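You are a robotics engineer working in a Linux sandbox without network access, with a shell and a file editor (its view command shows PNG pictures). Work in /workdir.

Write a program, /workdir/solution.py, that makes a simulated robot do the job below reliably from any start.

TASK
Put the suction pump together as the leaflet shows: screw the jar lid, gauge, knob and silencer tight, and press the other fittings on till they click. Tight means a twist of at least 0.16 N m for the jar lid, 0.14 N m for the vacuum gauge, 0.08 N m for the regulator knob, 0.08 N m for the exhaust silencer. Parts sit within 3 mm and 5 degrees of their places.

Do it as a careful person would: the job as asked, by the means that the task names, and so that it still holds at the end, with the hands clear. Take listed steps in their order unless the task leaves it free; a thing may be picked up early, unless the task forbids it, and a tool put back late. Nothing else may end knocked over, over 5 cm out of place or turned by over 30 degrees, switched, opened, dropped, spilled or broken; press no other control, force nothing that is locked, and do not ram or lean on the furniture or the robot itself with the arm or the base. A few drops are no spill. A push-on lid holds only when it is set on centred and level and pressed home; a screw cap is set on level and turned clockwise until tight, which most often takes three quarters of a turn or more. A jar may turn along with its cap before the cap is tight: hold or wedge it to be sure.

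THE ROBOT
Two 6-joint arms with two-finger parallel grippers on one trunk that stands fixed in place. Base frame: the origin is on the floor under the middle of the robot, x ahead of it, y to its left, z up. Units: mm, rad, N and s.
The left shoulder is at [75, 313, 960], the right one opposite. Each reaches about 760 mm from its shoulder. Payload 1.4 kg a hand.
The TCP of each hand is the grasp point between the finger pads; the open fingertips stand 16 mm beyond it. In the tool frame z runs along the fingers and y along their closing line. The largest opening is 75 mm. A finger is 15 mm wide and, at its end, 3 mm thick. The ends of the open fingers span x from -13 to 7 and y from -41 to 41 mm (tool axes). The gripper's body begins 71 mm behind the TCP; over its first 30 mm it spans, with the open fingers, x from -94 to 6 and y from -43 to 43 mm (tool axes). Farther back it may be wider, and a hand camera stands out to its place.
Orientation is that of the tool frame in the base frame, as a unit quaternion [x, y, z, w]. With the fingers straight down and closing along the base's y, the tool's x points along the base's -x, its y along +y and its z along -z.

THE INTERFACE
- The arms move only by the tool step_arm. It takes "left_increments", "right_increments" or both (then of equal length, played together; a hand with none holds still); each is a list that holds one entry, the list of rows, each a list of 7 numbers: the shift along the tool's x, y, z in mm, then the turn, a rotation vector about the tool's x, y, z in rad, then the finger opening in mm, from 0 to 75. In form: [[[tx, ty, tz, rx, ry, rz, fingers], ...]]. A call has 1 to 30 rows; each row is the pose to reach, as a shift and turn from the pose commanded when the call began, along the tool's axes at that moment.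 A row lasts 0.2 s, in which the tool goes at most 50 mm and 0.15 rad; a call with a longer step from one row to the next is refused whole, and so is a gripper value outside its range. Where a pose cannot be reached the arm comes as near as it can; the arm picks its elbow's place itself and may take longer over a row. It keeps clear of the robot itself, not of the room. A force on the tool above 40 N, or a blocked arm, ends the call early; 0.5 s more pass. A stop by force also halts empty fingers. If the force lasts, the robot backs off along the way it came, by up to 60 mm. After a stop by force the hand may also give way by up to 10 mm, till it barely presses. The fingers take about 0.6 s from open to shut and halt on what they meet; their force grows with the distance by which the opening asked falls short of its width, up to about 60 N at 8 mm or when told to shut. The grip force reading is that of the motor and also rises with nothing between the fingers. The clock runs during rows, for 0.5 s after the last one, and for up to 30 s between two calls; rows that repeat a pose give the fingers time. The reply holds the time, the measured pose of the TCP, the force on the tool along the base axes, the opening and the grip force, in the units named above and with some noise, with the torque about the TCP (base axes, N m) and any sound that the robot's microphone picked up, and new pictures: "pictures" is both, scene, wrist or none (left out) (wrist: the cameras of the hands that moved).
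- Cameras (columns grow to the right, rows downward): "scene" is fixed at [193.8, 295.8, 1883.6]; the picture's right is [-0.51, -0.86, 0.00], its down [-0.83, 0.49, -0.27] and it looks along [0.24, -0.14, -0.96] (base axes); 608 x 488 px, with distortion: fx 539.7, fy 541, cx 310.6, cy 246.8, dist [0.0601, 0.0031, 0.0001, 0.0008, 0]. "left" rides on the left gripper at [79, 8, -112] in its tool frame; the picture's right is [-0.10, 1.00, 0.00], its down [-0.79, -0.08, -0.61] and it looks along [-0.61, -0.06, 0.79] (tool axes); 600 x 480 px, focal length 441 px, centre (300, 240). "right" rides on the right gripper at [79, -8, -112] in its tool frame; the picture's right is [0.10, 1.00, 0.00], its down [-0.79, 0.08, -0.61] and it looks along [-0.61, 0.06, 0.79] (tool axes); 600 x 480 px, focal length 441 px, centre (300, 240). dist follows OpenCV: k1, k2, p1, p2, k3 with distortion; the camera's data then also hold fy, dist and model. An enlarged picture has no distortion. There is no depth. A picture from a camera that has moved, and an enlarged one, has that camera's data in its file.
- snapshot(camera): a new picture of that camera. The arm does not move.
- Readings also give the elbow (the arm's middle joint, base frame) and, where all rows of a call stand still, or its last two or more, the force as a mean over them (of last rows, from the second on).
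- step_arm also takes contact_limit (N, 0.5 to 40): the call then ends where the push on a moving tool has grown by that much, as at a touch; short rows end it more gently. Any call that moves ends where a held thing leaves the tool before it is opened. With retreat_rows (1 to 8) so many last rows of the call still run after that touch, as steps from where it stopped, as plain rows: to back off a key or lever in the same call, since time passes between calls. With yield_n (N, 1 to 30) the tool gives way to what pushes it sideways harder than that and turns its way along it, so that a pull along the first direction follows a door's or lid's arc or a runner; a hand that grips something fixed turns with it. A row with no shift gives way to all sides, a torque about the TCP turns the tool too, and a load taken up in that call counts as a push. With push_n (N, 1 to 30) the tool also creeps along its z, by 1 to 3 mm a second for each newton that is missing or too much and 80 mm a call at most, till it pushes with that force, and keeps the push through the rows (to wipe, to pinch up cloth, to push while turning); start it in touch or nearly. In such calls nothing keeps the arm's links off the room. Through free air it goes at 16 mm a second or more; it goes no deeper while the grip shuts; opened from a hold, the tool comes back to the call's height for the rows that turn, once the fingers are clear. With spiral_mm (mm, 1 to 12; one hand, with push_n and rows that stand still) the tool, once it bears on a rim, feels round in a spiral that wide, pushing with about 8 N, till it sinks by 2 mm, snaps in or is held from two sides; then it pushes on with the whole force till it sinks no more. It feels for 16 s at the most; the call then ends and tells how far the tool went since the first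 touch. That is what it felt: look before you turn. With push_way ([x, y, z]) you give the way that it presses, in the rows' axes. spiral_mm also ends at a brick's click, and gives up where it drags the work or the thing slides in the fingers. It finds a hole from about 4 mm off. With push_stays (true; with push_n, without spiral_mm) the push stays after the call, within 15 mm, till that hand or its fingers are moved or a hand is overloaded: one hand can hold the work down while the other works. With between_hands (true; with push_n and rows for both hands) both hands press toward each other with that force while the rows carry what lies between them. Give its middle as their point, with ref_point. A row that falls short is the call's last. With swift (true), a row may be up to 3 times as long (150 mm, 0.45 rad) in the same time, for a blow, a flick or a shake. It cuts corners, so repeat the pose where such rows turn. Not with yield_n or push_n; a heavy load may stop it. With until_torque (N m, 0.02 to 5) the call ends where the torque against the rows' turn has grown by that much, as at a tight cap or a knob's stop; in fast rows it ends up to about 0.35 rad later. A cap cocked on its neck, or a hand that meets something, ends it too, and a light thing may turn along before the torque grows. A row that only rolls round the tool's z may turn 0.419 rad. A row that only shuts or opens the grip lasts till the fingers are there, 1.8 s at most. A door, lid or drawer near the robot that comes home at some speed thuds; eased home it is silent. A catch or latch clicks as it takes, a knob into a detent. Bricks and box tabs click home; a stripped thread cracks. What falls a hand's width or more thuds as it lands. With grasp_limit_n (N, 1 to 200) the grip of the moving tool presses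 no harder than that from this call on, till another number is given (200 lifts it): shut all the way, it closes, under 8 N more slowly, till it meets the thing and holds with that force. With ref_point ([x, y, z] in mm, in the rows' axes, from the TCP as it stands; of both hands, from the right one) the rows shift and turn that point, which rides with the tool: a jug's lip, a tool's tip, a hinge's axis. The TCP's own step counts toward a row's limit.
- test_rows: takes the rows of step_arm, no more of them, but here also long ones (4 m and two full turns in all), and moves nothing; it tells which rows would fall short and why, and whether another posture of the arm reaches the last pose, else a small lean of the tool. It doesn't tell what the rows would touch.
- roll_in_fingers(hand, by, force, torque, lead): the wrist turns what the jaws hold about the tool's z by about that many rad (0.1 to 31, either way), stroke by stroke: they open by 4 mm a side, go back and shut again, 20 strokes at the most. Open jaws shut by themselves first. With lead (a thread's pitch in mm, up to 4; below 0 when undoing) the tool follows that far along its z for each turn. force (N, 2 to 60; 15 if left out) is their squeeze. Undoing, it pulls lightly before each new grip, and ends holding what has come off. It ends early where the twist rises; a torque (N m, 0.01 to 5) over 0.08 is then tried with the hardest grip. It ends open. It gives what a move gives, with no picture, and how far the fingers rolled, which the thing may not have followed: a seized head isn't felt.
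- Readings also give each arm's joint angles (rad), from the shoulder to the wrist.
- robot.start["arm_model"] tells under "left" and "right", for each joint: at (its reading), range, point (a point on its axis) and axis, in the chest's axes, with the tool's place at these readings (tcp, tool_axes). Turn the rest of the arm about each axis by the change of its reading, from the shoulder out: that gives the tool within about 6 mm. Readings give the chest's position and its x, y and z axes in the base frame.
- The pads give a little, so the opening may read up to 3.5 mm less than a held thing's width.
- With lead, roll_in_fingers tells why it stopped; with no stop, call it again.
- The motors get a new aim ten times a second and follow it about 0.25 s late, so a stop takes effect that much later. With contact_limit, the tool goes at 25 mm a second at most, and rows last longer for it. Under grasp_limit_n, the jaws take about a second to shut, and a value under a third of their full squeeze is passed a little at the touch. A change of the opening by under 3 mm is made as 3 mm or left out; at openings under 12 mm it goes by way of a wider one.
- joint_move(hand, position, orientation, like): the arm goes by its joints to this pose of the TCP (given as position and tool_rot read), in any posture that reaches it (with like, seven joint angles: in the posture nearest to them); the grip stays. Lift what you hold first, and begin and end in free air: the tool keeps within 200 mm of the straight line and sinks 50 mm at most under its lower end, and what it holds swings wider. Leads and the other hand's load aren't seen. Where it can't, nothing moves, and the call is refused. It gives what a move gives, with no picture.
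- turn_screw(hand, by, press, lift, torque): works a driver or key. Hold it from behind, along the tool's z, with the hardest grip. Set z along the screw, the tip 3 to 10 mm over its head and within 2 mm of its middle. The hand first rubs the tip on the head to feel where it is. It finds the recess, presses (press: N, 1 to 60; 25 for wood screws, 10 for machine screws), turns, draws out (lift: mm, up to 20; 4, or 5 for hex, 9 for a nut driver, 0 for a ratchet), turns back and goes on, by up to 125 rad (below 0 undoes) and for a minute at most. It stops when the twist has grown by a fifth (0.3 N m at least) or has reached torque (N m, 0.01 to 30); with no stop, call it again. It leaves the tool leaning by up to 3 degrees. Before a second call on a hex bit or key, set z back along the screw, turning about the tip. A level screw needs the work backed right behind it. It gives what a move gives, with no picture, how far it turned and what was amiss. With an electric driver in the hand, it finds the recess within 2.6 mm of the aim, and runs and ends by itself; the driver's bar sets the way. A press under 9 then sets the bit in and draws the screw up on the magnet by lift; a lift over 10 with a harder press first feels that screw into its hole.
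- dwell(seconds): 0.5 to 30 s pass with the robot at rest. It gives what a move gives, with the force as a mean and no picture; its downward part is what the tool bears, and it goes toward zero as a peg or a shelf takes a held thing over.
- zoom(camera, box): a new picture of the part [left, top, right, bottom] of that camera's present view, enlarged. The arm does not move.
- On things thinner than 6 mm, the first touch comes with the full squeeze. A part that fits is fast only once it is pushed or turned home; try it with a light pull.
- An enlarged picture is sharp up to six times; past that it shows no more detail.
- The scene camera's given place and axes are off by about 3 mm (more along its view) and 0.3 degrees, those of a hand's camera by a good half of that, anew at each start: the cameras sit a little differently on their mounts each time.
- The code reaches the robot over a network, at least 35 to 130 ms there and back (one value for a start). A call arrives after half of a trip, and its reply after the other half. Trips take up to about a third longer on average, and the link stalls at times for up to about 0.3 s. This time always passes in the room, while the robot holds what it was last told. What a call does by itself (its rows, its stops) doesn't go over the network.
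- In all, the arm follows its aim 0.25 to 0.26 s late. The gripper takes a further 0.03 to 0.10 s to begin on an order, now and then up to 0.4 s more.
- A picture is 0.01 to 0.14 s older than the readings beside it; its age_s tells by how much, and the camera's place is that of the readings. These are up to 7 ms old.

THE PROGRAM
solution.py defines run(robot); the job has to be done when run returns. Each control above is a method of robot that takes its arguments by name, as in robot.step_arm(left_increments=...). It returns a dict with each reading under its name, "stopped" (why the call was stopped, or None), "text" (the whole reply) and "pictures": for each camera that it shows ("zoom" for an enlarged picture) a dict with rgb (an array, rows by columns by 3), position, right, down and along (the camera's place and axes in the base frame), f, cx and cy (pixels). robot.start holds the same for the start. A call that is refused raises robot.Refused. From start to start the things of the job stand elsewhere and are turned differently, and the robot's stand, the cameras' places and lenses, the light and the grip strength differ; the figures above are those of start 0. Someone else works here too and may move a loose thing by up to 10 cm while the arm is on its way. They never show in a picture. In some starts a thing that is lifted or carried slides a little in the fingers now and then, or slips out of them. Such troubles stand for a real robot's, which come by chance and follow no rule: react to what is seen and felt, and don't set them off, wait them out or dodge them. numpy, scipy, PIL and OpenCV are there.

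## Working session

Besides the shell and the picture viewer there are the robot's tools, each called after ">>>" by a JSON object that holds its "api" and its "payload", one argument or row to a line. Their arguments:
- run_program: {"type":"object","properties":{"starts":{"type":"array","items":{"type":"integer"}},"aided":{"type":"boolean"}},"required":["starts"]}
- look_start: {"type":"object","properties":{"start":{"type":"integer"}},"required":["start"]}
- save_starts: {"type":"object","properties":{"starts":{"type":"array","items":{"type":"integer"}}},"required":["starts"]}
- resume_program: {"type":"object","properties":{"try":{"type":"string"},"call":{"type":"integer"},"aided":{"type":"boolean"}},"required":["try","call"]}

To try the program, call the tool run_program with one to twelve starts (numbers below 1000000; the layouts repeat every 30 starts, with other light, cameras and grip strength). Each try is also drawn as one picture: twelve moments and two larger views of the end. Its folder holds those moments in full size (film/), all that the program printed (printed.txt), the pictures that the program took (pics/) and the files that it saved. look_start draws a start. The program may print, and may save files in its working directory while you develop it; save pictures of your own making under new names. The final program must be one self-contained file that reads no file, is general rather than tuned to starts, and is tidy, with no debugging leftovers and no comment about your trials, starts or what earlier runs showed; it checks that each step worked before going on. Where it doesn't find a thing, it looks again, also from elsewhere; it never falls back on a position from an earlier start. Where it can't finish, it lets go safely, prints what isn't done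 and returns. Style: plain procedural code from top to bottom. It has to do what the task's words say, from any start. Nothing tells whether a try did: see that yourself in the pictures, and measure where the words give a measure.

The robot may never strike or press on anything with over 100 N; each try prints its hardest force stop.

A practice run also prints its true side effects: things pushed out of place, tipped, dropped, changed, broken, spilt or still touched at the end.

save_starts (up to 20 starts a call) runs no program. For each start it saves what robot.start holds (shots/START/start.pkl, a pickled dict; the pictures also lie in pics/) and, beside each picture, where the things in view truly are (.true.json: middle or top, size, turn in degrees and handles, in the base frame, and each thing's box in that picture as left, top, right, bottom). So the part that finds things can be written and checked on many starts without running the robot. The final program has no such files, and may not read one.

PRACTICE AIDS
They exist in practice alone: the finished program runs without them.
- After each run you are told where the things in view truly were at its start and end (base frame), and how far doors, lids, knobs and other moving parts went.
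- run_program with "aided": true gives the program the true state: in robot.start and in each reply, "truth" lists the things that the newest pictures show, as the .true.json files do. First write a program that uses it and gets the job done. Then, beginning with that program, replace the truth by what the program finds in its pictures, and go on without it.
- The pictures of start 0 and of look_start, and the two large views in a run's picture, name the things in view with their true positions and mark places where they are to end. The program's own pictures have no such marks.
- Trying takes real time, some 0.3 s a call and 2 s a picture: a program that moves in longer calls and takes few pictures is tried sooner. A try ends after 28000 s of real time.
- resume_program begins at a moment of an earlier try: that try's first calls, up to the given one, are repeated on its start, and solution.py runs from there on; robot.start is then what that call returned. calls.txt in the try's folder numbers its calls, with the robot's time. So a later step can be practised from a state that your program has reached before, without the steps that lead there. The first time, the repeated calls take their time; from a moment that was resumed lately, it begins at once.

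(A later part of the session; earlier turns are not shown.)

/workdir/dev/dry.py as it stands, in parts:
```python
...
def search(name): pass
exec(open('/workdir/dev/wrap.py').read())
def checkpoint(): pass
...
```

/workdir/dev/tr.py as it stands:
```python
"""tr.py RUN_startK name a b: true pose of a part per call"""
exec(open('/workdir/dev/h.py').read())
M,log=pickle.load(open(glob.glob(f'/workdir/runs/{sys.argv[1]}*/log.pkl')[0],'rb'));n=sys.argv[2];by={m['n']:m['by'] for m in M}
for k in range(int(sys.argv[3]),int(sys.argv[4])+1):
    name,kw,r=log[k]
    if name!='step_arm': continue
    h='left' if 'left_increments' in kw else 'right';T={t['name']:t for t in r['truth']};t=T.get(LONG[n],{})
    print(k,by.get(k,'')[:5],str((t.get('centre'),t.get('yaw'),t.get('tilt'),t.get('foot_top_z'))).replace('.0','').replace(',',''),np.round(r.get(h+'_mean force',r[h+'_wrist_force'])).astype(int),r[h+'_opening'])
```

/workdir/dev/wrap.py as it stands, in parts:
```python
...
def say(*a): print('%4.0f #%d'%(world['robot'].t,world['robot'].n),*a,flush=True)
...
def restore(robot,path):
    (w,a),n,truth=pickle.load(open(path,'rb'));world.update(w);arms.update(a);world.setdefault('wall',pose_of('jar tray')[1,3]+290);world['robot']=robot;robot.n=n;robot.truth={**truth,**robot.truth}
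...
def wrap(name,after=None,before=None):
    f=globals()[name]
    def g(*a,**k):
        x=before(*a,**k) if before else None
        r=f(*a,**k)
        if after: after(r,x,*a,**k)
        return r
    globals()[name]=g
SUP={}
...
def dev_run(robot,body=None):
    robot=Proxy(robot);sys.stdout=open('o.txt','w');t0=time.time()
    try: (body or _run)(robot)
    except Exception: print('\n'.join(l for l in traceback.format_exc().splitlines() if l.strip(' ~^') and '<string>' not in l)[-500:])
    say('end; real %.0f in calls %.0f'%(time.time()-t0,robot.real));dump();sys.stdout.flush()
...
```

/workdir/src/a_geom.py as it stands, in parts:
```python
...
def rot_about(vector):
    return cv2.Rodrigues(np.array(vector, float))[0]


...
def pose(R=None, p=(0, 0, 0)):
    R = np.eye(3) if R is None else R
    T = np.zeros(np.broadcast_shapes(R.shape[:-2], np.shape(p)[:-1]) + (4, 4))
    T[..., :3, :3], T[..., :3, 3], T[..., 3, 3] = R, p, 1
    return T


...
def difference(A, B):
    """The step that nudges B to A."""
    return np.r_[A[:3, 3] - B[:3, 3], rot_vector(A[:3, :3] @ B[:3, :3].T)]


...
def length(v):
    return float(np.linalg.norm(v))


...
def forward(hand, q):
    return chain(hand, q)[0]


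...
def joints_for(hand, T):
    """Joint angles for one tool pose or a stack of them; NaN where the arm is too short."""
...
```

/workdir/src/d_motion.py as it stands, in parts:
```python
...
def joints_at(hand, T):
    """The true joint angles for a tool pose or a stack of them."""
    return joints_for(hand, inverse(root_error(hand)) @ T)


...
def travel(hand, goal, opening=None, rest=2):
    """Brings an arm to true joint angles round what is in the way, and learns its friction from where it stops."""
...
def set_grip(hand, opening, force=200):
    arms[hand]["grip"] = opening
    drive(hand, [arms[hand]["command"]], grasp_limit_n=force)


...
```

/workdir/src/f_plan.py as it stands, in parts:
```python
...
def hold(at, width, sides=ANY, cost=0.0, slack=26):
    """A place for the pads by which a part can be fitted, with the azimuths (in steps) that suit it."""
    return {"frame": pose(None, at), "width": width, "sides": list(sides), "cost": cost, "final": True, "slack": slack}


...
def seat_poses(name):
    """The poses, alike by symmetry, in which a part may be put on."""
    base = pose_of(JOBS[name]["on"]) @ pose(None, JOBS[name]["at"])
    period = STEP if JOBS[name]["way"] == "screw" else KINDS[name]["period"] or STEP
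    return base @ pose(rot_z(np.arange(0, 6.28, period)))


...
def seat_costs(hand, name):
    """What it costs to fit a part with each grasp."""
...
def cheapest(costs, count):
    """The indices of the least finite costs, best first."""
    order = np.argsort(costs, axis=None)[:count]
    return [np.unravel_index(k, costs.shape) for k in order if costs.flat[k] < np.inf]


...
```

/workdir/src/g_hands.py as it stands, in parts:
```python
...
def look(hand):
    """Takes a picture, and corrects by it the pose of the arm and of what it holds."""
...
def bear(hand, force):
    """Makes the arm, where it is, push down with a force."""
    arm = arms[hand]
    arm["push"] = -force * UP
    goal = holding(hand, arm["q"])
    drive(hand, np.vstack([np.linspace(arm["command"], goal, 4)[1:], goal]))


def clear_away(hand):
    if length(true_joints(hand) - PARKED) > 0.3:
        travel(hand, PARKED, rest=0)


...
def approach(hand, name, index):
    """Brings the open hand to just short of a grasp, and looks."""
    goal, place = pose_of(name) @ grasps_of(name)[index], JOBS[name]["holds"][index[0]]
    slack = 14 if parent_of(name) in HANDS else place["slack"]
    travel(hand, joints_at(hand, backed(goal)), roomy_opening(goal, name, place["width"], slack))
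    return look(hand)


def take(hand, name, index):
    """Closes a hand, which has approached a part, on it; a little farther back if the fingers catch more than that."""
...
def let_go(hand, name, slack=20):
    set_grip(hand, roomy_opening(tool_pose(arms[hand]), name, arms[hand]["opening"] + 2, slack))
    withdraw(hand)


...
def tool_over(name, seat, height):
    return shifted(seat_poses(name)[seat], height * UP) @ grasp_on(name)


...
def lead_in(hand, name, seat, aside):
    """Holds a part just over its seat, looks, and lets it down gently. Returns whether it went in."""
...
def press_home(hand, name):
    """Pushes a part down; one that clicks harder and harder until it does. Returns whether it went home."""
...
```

View /workdir/v/a.png

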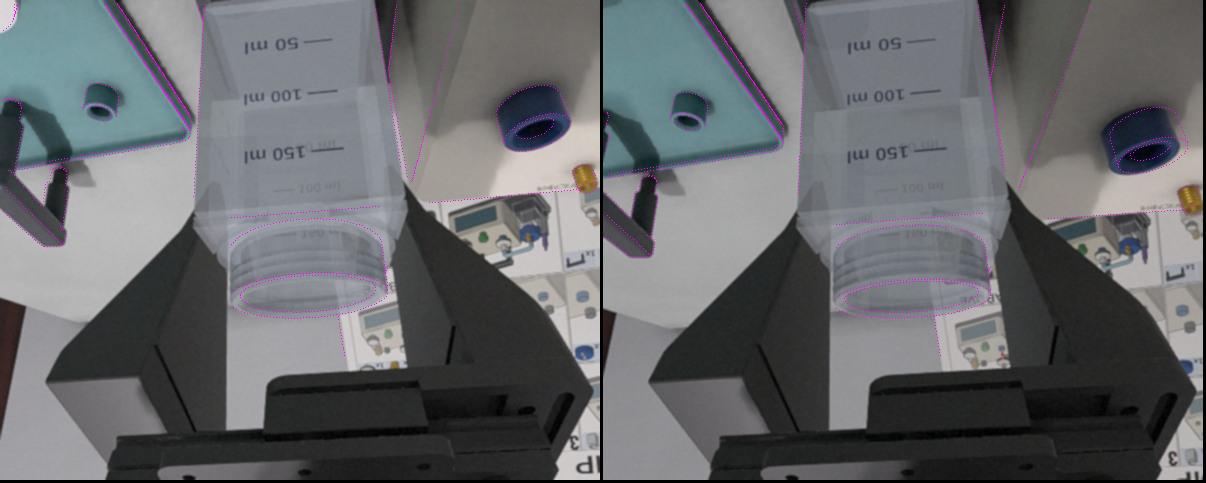

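```bash
cd /workdir && for a in "0 elbow 548 557" "0 filter 570 576" "0 handle 855 864" "3 elbow 460 469" "3 filter 487 495"; do python dev/tr.py 030_start$a | grep -v trim; echo; done; grep -h -B12 -A1 snap runs/026_start*/o.txt | grep -A14 "== pipe" | cut -c1-100 | head -40; python dev/s.py 026 | grep -a "pipe\|filter" | cut -c1-300
```

```text
552 glide ([496 90 899] 47 4 [885 912]) [-1  0  3] 26.3
553 set_g ([496 90 899] 47 4 [885 912]) [-1 -1  3] 26.3
554 bear ([495 90 898] 47 4 [884 911]) [-2  0  4] 26.3
555 bear ([494 90 894] 47 4 [880 908]) [ 0  1 11] 26.3
556 bear ([494 90 889] 47 4 [876 903]) [-1  1 17] 26.3
557 bear ([494 90 890] 47 4 [877 904]) [-4  4 -3] 26.3

571 glide ([487 191 875] -67 2 [851 899]) [2 0 5] 9.8
572 set_g ([487 191 875] -67 2 [851 899]) [ 0 -1  6] 9.8
573 bear ([487 191 875] -67 2 [851 899]) [-1  0  4] 9.8
574 bear ([487 191 872] -67 2 [848 896]) [-1  0 11] 9.8
575 bear ([487 191 867] -67 2 [843 892]) [ 0  1 18] 9.8
576 bear ([487 191 867] -67 2 [843 892]) [-2  0  1] 9.8

857 glide ([432 247 881] -96 2 [847 916]) [0 0 0] 17.5
858 set_g ([432 247 881] -96 2 [847 916]) [0 0 1] 17.3
859 bear ([432 247 879] -96 2 [844 913]) [1 0 4] 17.3
860 bear ([432 247 878] -96 2 [844 912]) [ 0  0 10] 17.2
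861 bear ([432 248 877] -96 2 [843 911]) [-1  0 19] 17.2
862 bear ([432 248 877] -96 0 [844 910]) [ 0  0 23] 17.2
863 bear ([432 248 877] -96 0 [844 909]) [0 1 1] 17.2
864 set_g ([432 248 877] -96 0 [844 909]) [-1  0  0] 39.1

463 glide ([556 213 899] 48 0 [886 912]) [ 4 -2  3] 26.2
464 set_g ([556 213 899] 48 1 [886 912]) [ 2 -1  3] 26.0
465 bear ([555 212 898] 48 1 [884 911]) [0 0 6] 26.0
466 bear ([555 212 894] 48 1 [881 908]) [ 1  0 11] 26.0
467 bear ([555 212 893] 48 1 [880 906]) [-2  1 19] 26.0
468 bear ([555 212 889] 48 0 [876 902]) [ 0  0 23] 26.0
469 bear ([556 212 889] 48 0 [876 902]) [-1 -1  3] 26.0

490 glide ([468 182 876] -85 2 [852 899]) [-1  0  4] 9.7
491 set_g ([468 182 876] -86 2 [852 899]) [-2  1  4] 9.2
492 bear ([468 182 876] -86 2 [852 899]) [0 1 4] 9.2
493 bear ([468 182 872] -85 2 [848 896]) [ 2  1 10] 9.2
494 bear ([468 182 867] -85 2 [844 891]) [ 1  0 17] 9.2
495 bear ([468 182 867] -85 2 [844 891]) [-3  0  3] 9.2

3887 #2408 == pipe left
3894 #2411 look l pump 0.00/0 held 0.59/104 d[ 4 -1  1] tilt 92/92 e0
3903 #2414 look r pump 0.00/0 d[ 5 -2  1] tilt 92/92 e0
3908 #2418 trim [1.8 0.6 2.5] -> [0.3 0.7 1.4] 0.4deg 3
3909 #2419 took 11.1 0.68/155 d[0 0 2] tilt 92/92
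3912 #2421 == pipe right
3922 #2424 look r pump 0.00/0 held 0.63/175 d[-1 -1 -1] tilt 1/1 e6
3924 #2426 look r pump 0.29/4 held 0.55/177 d[-2 -1 -1] tilt 1/0 e6
3928 #2429 trim [4.1 2.2 4.3] -> [0.6 0.1 1.3] 1.0deg 3
3930 #2430 lead_in True [-1.5 -0.5 10.3] F [-4. -3. -0.]
3932 #2432 bear 6 [-2.7 -1.3  7.1] 0.2deg F [0. 0. 2.]
3933 #2433 bear 14 [-5.5 -3.3 -3.8] 1.4deg F [ 3.  2. 12.]
3935 #2434 TEXT heard: snap
3935 #2434 bear 22 [-6.9 -4.7 -9.4] 2.1deg F [ 1. -1. 19.]
2800s #1599 filter: r0/30 !it isn't where it was! SEARCH#1602 r0/30 R#1618 MISS[-0.2 -0.9 10.8] MISS[-1.1 0.1 10.3] MISS[-1.1 -0.5 12. ] MISS[ 0.9 0.6 10.3] MISS[-0.7 0.5 10.1] MISS[ 1. -0.7 11.3] MISS[ 1.5 -0.4 10.9] !it doesn't go in! R#1665 in8 <snap> 22N seat 0.52 [0.3 0.2 0.7] 0.4
3857s #2392 pipe: r0/0(set down) R#2397 L#2408 R#2421 in10 <snap> 22N seat 0.67 [-0.6 -0.5 0.2] 0.4
1351s #823 filter: l0/10 !row 1 steps farther than a row can; nothing moved! l0/10 !row 1 steps farther than a row can; nothing moved! l0/10 !row 1 steps farther than a row can; nothing moved! l0/10 !row 1 steps farther than a row can; nothing moved! l0/10 !row 1 steps farther than a row can; nothin
1399s #887 pipe: r0/30 !row 1 steps farther than a row can; nothing moved! r0/30 !row 1 steps farther than a row can; nothing moved! r0/30 !row 1 steps farther than a row can; nothing moved! r0/30 !row 1 steps farther than a row can; nothing moved! r0/30 !row 1 steps farther than a row can; nothing 
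Not fitted: cage, ball, gasket, lid, silencer, knob, gauge, elbow, filter, holster, pipe, wand, handle
```

```bash
cd /workdir && cat > solution.py <<'E'
exec(open('/workdir/dev/h.py').read());exec(open('/workdir/dev/wrap.py').read())
def body(robot):
    restore(robot,'/workdir/runs/030_start0/cp_620.pkl');n='pipe';h='left';NOW[0]=n
    travel(h, joints_at(h, tool_over(n, 0, 36)));look(h);lead_in(h,n,0,np.zeros(3));bear(h,7);bear(h,0)
    put(n,seat_poses(n)[0]);let_go(h,n)
    for x in (27,-27):
        JOBS[n]['holds'][0]=hold((x,0,41.3),11.8,ACROSS)
        for k,*index in cheapest(np.array([seat_costs(e,n) for e in HANDS]),1):
            h=HANDS[k];index=tuple(index);say('x',x,h,index);clear_away(OTHER[h]);approach(h,n,index);SUP[n]=(0,0);take(h,n,index)
            ok=press_home(h,n);put(n,seat_poses(n)[0]);let_go(h,n)
        if ok: break
def run(robot): dev_run(robot,body)
E
```

```text
(no output)
```

>>> {"api": "resume_program", "payload": {
  "try": "030_start0",
  "call": 620,
  "aided": true
}}

```text
start 0: the program ran to its end; ended at 1302 s after 29 calls; force stops 0; side effects: su link is still touched; picture: runs/031_start0/film.png
truly, at the start (base frame, mm): pump unit middle [487.0, 197.0, 799.0], turned 84.0 degrees; collection jar middle [541.0, 573.0, 794.0], turned -91.0 degrees; float cage middle [619.0, 381.0, 764.0], turned 95.0 degrees; float ball middle [444.0, 409.0, 753.0], turned -91.0 degrees; jar gasket middle [445.0, 494.0, 756.0], turned -91.0 degrees; wand holster middle [625.0, 528.0, 783.0], turned -80.0 degrees; suction wand middle [534.0, -198.0, 813.0], turned -91.0 degrees; jar lid middle [441.0, 574.0, 764.0], turned -91.0 degrees; patient elbow middle [348.0, 435.0, 757.0], turned -91.0 degrees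; bacteria filter middle [440.0, -27.0, 768.0], turned -91.0 degrees; link pipe middle [335.0, -83.0, 768.0], turned -90.0 degrees; vacuum gauge middle [431.0, -126.0, 759.0], turned -71.0 degrees; regulator knob middle [408.0, -216.0, 758.0], turned 30.0 degrees; exhaust silencer middle [373.0, -70.0, 756.0], turned -84.0 degrees; carrying handle middle [570.0, -99.0, 775.0], turned 161.0 degrees; jar tray middle [450.0, 494.0, 752.0], turned -91.0 degrees
truly, at the end (base frame, mm): pump unit middle [487.0, 197.0, 799.0], turned 84.0 degrees; collection jar middle [476.0, 109.0, 810.0], turned -96.0 degrees; wand holster middle [421.0, 91.0, 803.0], turned -103.0 degrees; suction wand middle [533.0, -198.0, 813.0], turned -90.0 degrees; jar lid middle [476.0, 110.0, 870.0], turned 38.0 degrees; patient elbow middle [493.0, 90.0, 890.0], turned 47.0 degrees; bacteria filter middle [486.0, 192.0, 867.0], turned -67.0 degrees; link pipe middle [480.0, 151.0, 900.0], turned 83.0 degrees; vacuum gauge middle [540.0, 294.0, 858.0], turned -32.0 degrees; regulator knob middle [541.0, 229.0, 857.0], turned 72.0 degrees; exhaust silencer middle [475.0, 307.0, 863.0], turned -19.0 degrees; carrying handle middle [570.0, -99.0, 775.0], turned 161.0 degrees; fittings tray middle [434.0, -112.0, 762.0], turned -90.0 degrees; suction pump leaflet middle [817.0, 299.0, 873.0], turned -89.0 degrees; jar tray middle [450.0, 492.0, 752.0], turned -90.0 degrees
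```

```bash
cd /workdir; cut -c1-110 runs/031*/o.txt
```

```text
1259 #623 look l pump 0.61/222 held 0.51/103 d[ 2  1 -1] tilt 2/2 e4
1262 #625 look l pump 0.55/221 held 0.51/104 d[1 1 0] tilt 1/1 e3
1265 #627 trim [ 2.4 -0.3  4.7] -> [ 0.4 -0.2 -1.4] 0.3deg 2
1267 #628 lead_in True [ 1.3 -0.5  3.7] F [-0.  0.  2.]
1269 #629 bear 7 [0.6 0.3 0.3] 0.3deg F [0. 0. 6.]
1270 #630 bear 0 [ 0.8 -0.4  1.2] 0.2deg F [-0.  1.  3.]
1273 #632 x 27 right (np.int64(0), np.int64(15), np.int64(0))
1284 #635 look r pump 0.69/114 d[-1  1 -2] tilt 0/1 e5
1290 #640 trim [ 0.5  1.5 -1.2] -> [-0.9  0.5 -0.6] 1.2deg 4
1292 #641 took 11.3 0.00/0 d[-1  1 -2] tilt 0/1
1294 #643 bear 7 [-0.1 -1.8 -2.9] 1.0deg F [2. 2. 8.]
1296 #644 bear 14 [-1.9 -3.9 -6.7] 1.2deg F [-1. -0. 12.]
1297 #645 bear 20 [-2.7 -4.9 -9.7] 1.6deg F [-0. -0. 18.]
1298 #646 bear 25 [ -4.5  -6.9 -18.6] 2.5deg F [ 1.  1. 23.]
1300 #647 TEXT heard: snap stopped in row 4 (right hand): the arm was blocked; the commanded pose is now the m
k=press_home(h,n);put(n,seat_poses(n)[0]);let_go(h,n)
  File "/workdir/src/g_hands.py", line 291, in press_home
    bear(hand, force)
  File "/workdir/src/g_hands.py", line 110, in bear
    drive(hand, np.vstack([np.linspace(arm["command"], goal, 4)[1:], goal]))
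  File "/workdir/src/d_motion.py", line 199, in drive
    raise Setback(f"the {hand} arm was {stopped}")
<run_path>.Setback: the right arm was stopped in row 4 (right hand): the arm was blocked; the commanded pose i
1302 #649 end; real 96 in calls 89
```

```bash
cd /workdir && sed -i 's/for x in (27,-27):/for x in (-27,27):/; s/ok=press_home(h,n);/ok=ph(h,n);/' solution.py && cat >> solution.py <<'E'
def ph(h,n):
    set_grip(h,0);world['heard']=''
    try:
        for f in (7,12,16,19,22,24,26,28,30,32,34):
            bear(h,f)
            if 'snap' in world['heard']: break
    except Setback as e: pass
    bear(h,0);return 'snap' in world['heard']
E
```

```text
(no output)
```

>>> {"api": "resume_program", "payload": {
  "try": "030_start0",
  "call": 620,
  "aided": true
}}

```text
start 0: the program ran to its end; ended at 1344 s after 60 calls; force stops 0; side effects: none; picture: runs/032_start0/film.png
truly, at the start (base frame, mm): pump unit middle [487.0, 197.0, 799.0], turned 84.0 degrees; collection jar middle [541.0, 573.0, 794.0], turned -91.0 degrees; float cage middle [619.0, 381.0, 764.0], turned 95.0 degrees; float ball middle [444.0, 409.0, 753.0], turned -91.0 degrees; jar gasket middle [445.0, 494.0, 756.0], turned -91.0 degrees; wand holster middle [625.0, 528.0, 783.0], turned -80.0 degrees; suction wand middle [534.0, -198.0, 813.0], turned -91.0 degrees; jar lid middle [441.0, 574.0, 764.0], turned -91.0 degrees; patient elbow middle [348.0, 435.0, 757.0], turned -91.0 degrees; bacteria filter middle [440.0, -27.0, 768.0], turned -91.0 degrees; link pipe middle [335.0, -83.0, 768.0], turned -90.0 degrees; vacuum gauge middle [431.0, -126.0, 759.0], turned -71.0 degrees; regulator knob middle [408.0, -216.0, 758.0], turned 30.0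 degrees; exhaust silencer middle [373.0, -70.0, 756.0], turned -84.0 degrees; carrying handle middle [570.0, -99.0, 775.0], turned 161.0 degrees; jar tray middle [450.0, 494.0, 752.0], turned -91.0 degrees
truly, at the end (base frame, mm): pump unit middle [487.0, 197.0, 799.0], turned 84.0 degrees; collection jar middle [477.0, 109.0, 810.0], turned -96.0 degrees; wand holster middle [421.0, 91.0, 803.0], turned -103.0 degrees; suction wand middle [533.0, -198.0, 813.0], turned -90.0 degrees; jar lid middle [477.0, 109.0, 870.0], turned 38.0 degrees; patient elbow middle [493.0, 89.0, 889.0], turned 47.0 degrees; bacteria filter middle [486.0, 192.0, 867.0], turned -67.0 degrees; link pipe middle [481.0, 150.0, 901.0], turned 83.0 degrees; vacuum gauge middle [540.0, 294.0, 858.0], turned -32.0 degrees; regulator knob middle [541.0, 229.0, 857.0], turned 72.0 degrees; exhaust silencer middle [475.0, 307.0, 863.0], turned -19.0 degrees; fittings tray middle [434.0, -112.0, 762.0], turned -90.0 degrees; suction pump leaflet middle [817.0, 299.0, 873.0], turned -89.0 degrees; jar tray middle [450.0, 492.0, 752.0], turned -90.0 degrees
```

```bash
cd /workdir; tail -n +7 runs/032*/o.txt | cut -c1-110; python dev/tr.py 032 pipe 630 660 2>&1| grep bear
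```

```text
1275 #634 x -27 right (np.int64(0), np.int64(14), np.int64(0))
1285 #637 look r pump 0.72/135 d[-2  0 -2] tilt 0/1 e6
1292 #642 trim [-0.4  1.8 -1.1] -> [-1.3  1.2 -0.4] 0.9deg 4
1294 #643 took 11.0 0.00/0 d[-2  0 -2] tilt 0/1
1296 #645 bear 7 [-0.8 -1.8 -2.2] 0.5deg F [ 0. -1.  4.]
1298 #646 bear 12 [-1.4 -2.6 -4.4] 0.5deg F [ 2.  2. 13.]
1299 #647 bear 16 [-2.3 -3.9 -6.3] 0.9deg F [ 2.  1. 17.]
1300 #648 bear 19 [-2.6 -4.4 -7.8] 1.0deg F [ 0.  0. 17.]
1302 #649 bear 22 [ -3.9  -5.7 -10.6] 1.4deg F [ 2.  1. 21.]
1303 #650 bear 24 [ -3.8  -6.  -11.6] 1.5deg F [ 0. -0. 23.]
1304 #651 bear 26 [ -4.8  -6.9 -16.6] 1.9deg F [ 3.  1. 26.]
1306 #652 bear 28 [ -5.3  -7.2 -19.2] 2.2deg F [ 0.  1. 26.]
1307 #653 bear 30 [ -5.2  -7.5 -19.9] 2.3deg F [ 1. -0. 28.]
1309 #654 TEXT stopped in row 4 (right hand): the arm was blocked; the commanded pose is now the measured one
1312 #657 bear 0 [-0.2 -1.8 -0.7] 0.9deg F [-2. -2. -0.]
1315 #659 x 27 right (np.int64(0), np.int64(15), np.int64(0))
1317 #661 look r pump 0.71/113 d[ 0  3 -2] tilt 0/1 e7
1323 #665 trim [-2.   0.7 -4. ] -> [-0.7  0.9  0.4] 0.8deg 3
1325 #666 took 11.2 0.00/0 d[ 0  3 -2] tilt 0/1
1328 #668 bear 7 [-2.3  1.2 -2.5] 0.1deg F [3. 2. 8.]
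1329 #669 bear 12 [-3.8 -0.4 -5.2] 0.7deg F [-1.  0. 10.]
1330 #670 bear 16 [-4.3 -1.2 -6.9] 1.0deg F [-1. -0. 16.]
1332 #671 bear 19 [-4.8 -1.7 -8.6] 1.3deg F [-0.  0. 16.]
1333 #672 bear 22 [ -5.6  -3.  -11.9] 1.7deg F [ 1.  2. 21.]
1334 #673 bear 24 [ -6.   -3.4 -13.2] 1.9deg F [ 2.  2. 23.]
1336 #674 bear 26 [ -6.7  -4.4 -19.3] 2.6deg F [ 1.  2. 24.]
1338 #675 TEXT stopped in row 4 (right hand): the arm was blocked; the commanded pose is now the measured one
1341 #678 bear 0 [-1.7  0.9 -1.5] 0.5deg F [-3. -3. -0.]
1344 #680 end; real 186 in calls 179
631 bear ([482 151 901] 84 1 [876 926]) [-3 -1  6] 11.0
632 bear ([482 151 901] 84 1 [876 926]) [0 0 2] 11.0
645 bear ([481 151 901] 83 2 [875 927]) [ 0 -1  4] 11.0
646 bear ([481 151 901] 83 2 [875 927]) [ 2  2 13] 11.0
647 bear ([481 151 901] 83 2 [875 927]) [ 2  1 17] 11.0
648 bear ([481 151 901] 83 2 [875 926]) [ 0  0 17] 11.0
649 bear ([481 151 901] 83 2 [875 926]) [ 2  1 21] 11.0
650 bear ([481 151 901] 83 2 [875 926]) [ 0  0 23] 11.0
651 bear ([480 150 901] 83 2 [875 926]) [ 3  1 26] 11.0
652 bear ([480 150 901] 83 2 [875 926]) [ 0  1 26] 11.0
653 bear ([480 150 901] 83 2 [875 926]) [ 1  0 28] 11.0
657 bear ([480 150 901] 83 2 [875 927]) [-2 -2  0] 11.0
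```

```bash
cd /workdir && python dev/tr.py 032 pipe 666 680 2>&1; python dev/tr.py 031 pipe 641 649; python - <<'E'
import pickle,glob
M,log=pickle.load(open(glob.glob('runs/031*/log.pkl')[0],'rb'))
print([t for t in log[649][2]['truth'] if t['name'] in('link pipe','bacteria filter','jar lid','collection jar','patient elbow')])
for n in (645,646,647): print(log[n][2]['right_joint angles'],log[n][2]['right_moment'],[m['c'].round(2) for m in M if m['n']==n])
E
```

```text
666 set_g ([481 150 901] 83 1 [876 926]) [1 1 1] 11.2
667 set_g ([481 150 901] 83 1 [876 926]) [2 2 1] 10.9
668 bear ([481 150 901] 83 1 [875 926]) [3 2 8] 10.9
669 bear ([481 150 901] 83 1 [876 926]) [-1  0 10] 10.9
670 bear ([481 150 901] 83 1 [876 926]) [-1  0 16] 10.9
671 bear ([481 150 901] 83 1 [876 926]) [ 0  0 16] 10.9
672 bear ([481 150 901] 83 1 [876 926]) [ 1  2 21] 10.9
673 bear ([481 150 901] 83 1 [876 926]) [ 2  2 23] 10.9
674 bear ([481 150 900] 83 1 [876 925]) [ 1  2 24] 10.9
675  ([481 150 901] 83 1 [876 926]) [-1  0  2] 10.9
678 bear ([481 150 901] 83 1 [876 926]) [-3 -3  0] 11.0
679 set_g ([481 150 901] 83 1 [876 926]) [0 0 0] 33.0
680 glide ([481 150 901] 83 1 [876 926]) [3 4 0] 33.0
641 set_g ([481 150 901] 83 3 [875 927]) [1 0 0] 11.3
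642 set_g ([481 150 901] 83 3 [875 927]) [0 0 0] 11.0
643 bear ([480 150 901] 83 3 [875 927]) [2 2 8] 11.0
644 bear ([480 150 901] 83 3 [875 926]) [-1  0 12] 11.0
645 bear ([480 150 901] 83 3 [875 926]) [ 0  0 18] 11.0
646 bear ([480 150 901] 83 3 [875 926]) [ 1  1 23] 11.0
647  ([480 151 900] 83 1 [876 925]) [-2 -1  1] 11.0
[{'name': 'collection jar', 'centre': [476.0, 109.0, 810.0], 'size': [56.0, 56.0, 100.0], 'yaw': -96.0, 'tilt': 0, 'foot_top_z': [760.0, 860.0]}, {'name': 'jar lid', 'centre': [476.0, 110.0, 870.0], 'size': [58.0, 58.0, 40.0], 'yaw': 38.0, 'tilt': 0, 'foot_top_z': [850.0, 890.0]}, {'name': 'patient elbow', 'centre': [493.0, 90.0, 890.0], 'size': [14.0, 27.0, 26.0], 'yaw': 47.0, 'tilt': 2, 'foot_top_z': [876.0, 903.0]}, {'name': 'bacteria filter', 'centre': [486.0, 192.0, 867.0], 'size': [44.0, 44.0, 46.0], 'yaw': -67.0, 'tilt': 1, 'foot_top_z': [844.0, 891.0]}, {'name': 'link pipe', 'centre': [480.0, 151.0, 900.0], 'size': [100.0, 18.0, 48.0], 'yaw': 83.0, 'tilt': 1, 'foot_top_z': [876.0, 925.0]}]
[0.737, 0.956, 0.0, 0.906, 0.473, 1.04, -0.422] [-0.14, 0.02, 0.09] [array([ 0.73,  1.1 ,  1.  ,  0.75,  1.14, -0.42])]
[0.737, 0.969, 0.0, 0.911, 0.475, 1.042, -0.422] [-0.1, 0.02, 0.12] [array([ 0.74,  1.15,  1.02,  0.82,  1.17, -0.42])]
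[0.735, 0.937, 0.0, 0.941, 0.431, 1.04, -0.429] [-0.18, 0.21, 0.11] []
```

```bash
cd /workdir && cat > /tmp/a.py <<'E'
exec(open('/workdir/dev/h.py').read())
for f in sorted(glob.glob('runs/03[012]*/log.pkl')):
    M,log=pickle.load(open(f,'rb'));best={}
    for i,m in enumerate(M):
        e=m['c']-m['q'];h=m['hand'];d=difference(forward(h,m['c']),forward(h,m['q']))
        x=np.r_[np.abs(e),length(d[:3])/1e3,length(d[3:])]
        for k in range(8):
            if x[k]>best.get(k,(0,))[0]: best[k]=(x[k],m['n'])
        if m['n']+1 in log and 'blocked' in (log[m['n']+1][2].get('stopped') or ''):
            row=np.array(log[m['n']+1][1][h+'_increments'][0][-1]);T=forward(h,m['c'])@pose(rot_about(row[3:6]),row[:3]);d=difference(T,forward(h,m['q']))
            print('blocked',m['n']+1,'before',x,'after',joints_for(h,T)-m['q'],round(length(d[:3])),round(length(d[3:]),2))
    print(f,[round(float(v[0]),2) for v in best.values()])
E
python /tmp/a.py
```

```text
runs/030_start0/log.pkl [0.01, 0.2, 0.11, 0.16, 0.49, 0.04, 0.17, 0.55]
runs/030_start3/log.pkl [0.02, 0.21, 0.14, 0.25, 0.24, 0.03, 0.15, 0.54]
blocked 647 before [0.   0.18 0.11 0.34 0.13 0.   0.21 0.65] after [-0.    0.23  0.14  0.4   0.16 -0.  ] 252 0.79
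runs/031_start0/log.pkl [0.01, 0.18, 0.11, 0.34, 0.13, 0.02, 0.21, 0.65]
blocked 654 before [0.   0.21 0.13 0.33 0.16 0.   0.21 0.69] after [-0.    0.22  0.14  0.35  0.18 -0.  ] 227 0.73
blocked 675 before [0.   0.19 0.12 0.35 0.14 0.   0.22 0.67] after [-0.    0.21  0.13  0.37  0.16 -0.  ] 237 0.73
runs/032_start0/log.pkl [0.01, 0.21, 0.13, 0.35, 0.16, 0.02, 0.22, 0.69]
```

```bash
cd /workdir; wc -l src/*.py dev/*.py; cat solution.py; ls runs | tail -10; nproc
```

```text
   164 src/a_geom.py
    23 src/b2_colours.py
   216 src/b_shapes.py
   468 src/c_vision.py
   313 src/d_motion.py
   161 src/e_survey.py
   322 src/f_plan.py
   358 src/g_hands.py
   112 src/h_main.py
    77 dev/base0.py
    17 dev/body.py
    13 dev/cal1.py
    47 dev/cal2.py
    26 dev/col.py
    61 dev/dims.py
    29 dev/dims2.py
    24 dev/drop.py
    54 dev/dry.py
    12 dev/ed.py
    14 dev/far.py
    12 dev/find1.py
    13 dev/find2.py
    29 dev/fit1.py
    18 dev/fit2.py
    34 dev/fit3.py
     2 dev/full.py
     8 dev/g1.py
   142 dev/g_hands_old.py
    92 dev/h.py
    12 dev/lf.py
     9 dev/lk.py
    23 dev/lm.py
    15 dev/m1.py
   148 dev/mesh0.py
     8 dev/mv.py
     9 dev/pl.py
    24 dev/pl2.py
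    14 dev/pl3.py
    12 dev/pl4.py
    32 dev/rect.py
    14 dev/rests.py
     5 dev/rt.py
    25 dev/s.py
    11 dev/sv.py
     6 dev/t1.py
    11 dev/t2.py
    10 dev/t3.py
    10 dev/tm.py
     8 dev/tr.py
    10 dev/why.py
   103 dev/wrap.py
    19 dev/zooms.py
    10 dev/zshow.py
  3409 total
exec(open('/workdir/dev/h.py').read());exec(open('/workdir/dev/wrap.py').read())
def body(robot):
    restore(robot,'/workdir/runs/030_start0/cp_620.pkl');n='pipe';h='left';NOW[0]=n
    travel(h, joints_at(h, tool_over(n, 0, 36)));look(h);lead_in(h,n,0,np.zeros(3));bear(h,7);bear(h,0)
    put(n,seat_poses(n)[0]);let_go(h,n)
    for x in (-27,27):
        JOBS[n]['holds'][0]=hold((x,0,41.3),11.8,ACROSS)
        for k,*index in cheapest(np.array([seat_costs(e,n) for e in HANDS]),1):
            h=HANDS[k];index=tuple(index);say('x',x,h,index);clear_away(OTHER[h]);approach(h,n,index);SUP[n]=(0,0);take(h,n,index)
            ok=ph(h,n);put(n,seat_poses(n)[0]);let_go(h,n)
        if ok: break
def run(robot): dev_run(robot,body)
def ph(h,n):
    set_grip(h,0);world['heard']=''
    try:
        for f in (7,12,16,19,22,24,26,28,30,32,34):
            bear(h,f)
            if 'snap' in world['heard']: break
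    except Setback as e: pass
    bear(h,0);return 'snap' in world['heard']
dry0_
dry11_
dry13_
dry1_
dry2_
dry3_
dry4_
dry7_
dry8_
dry9_
2
```

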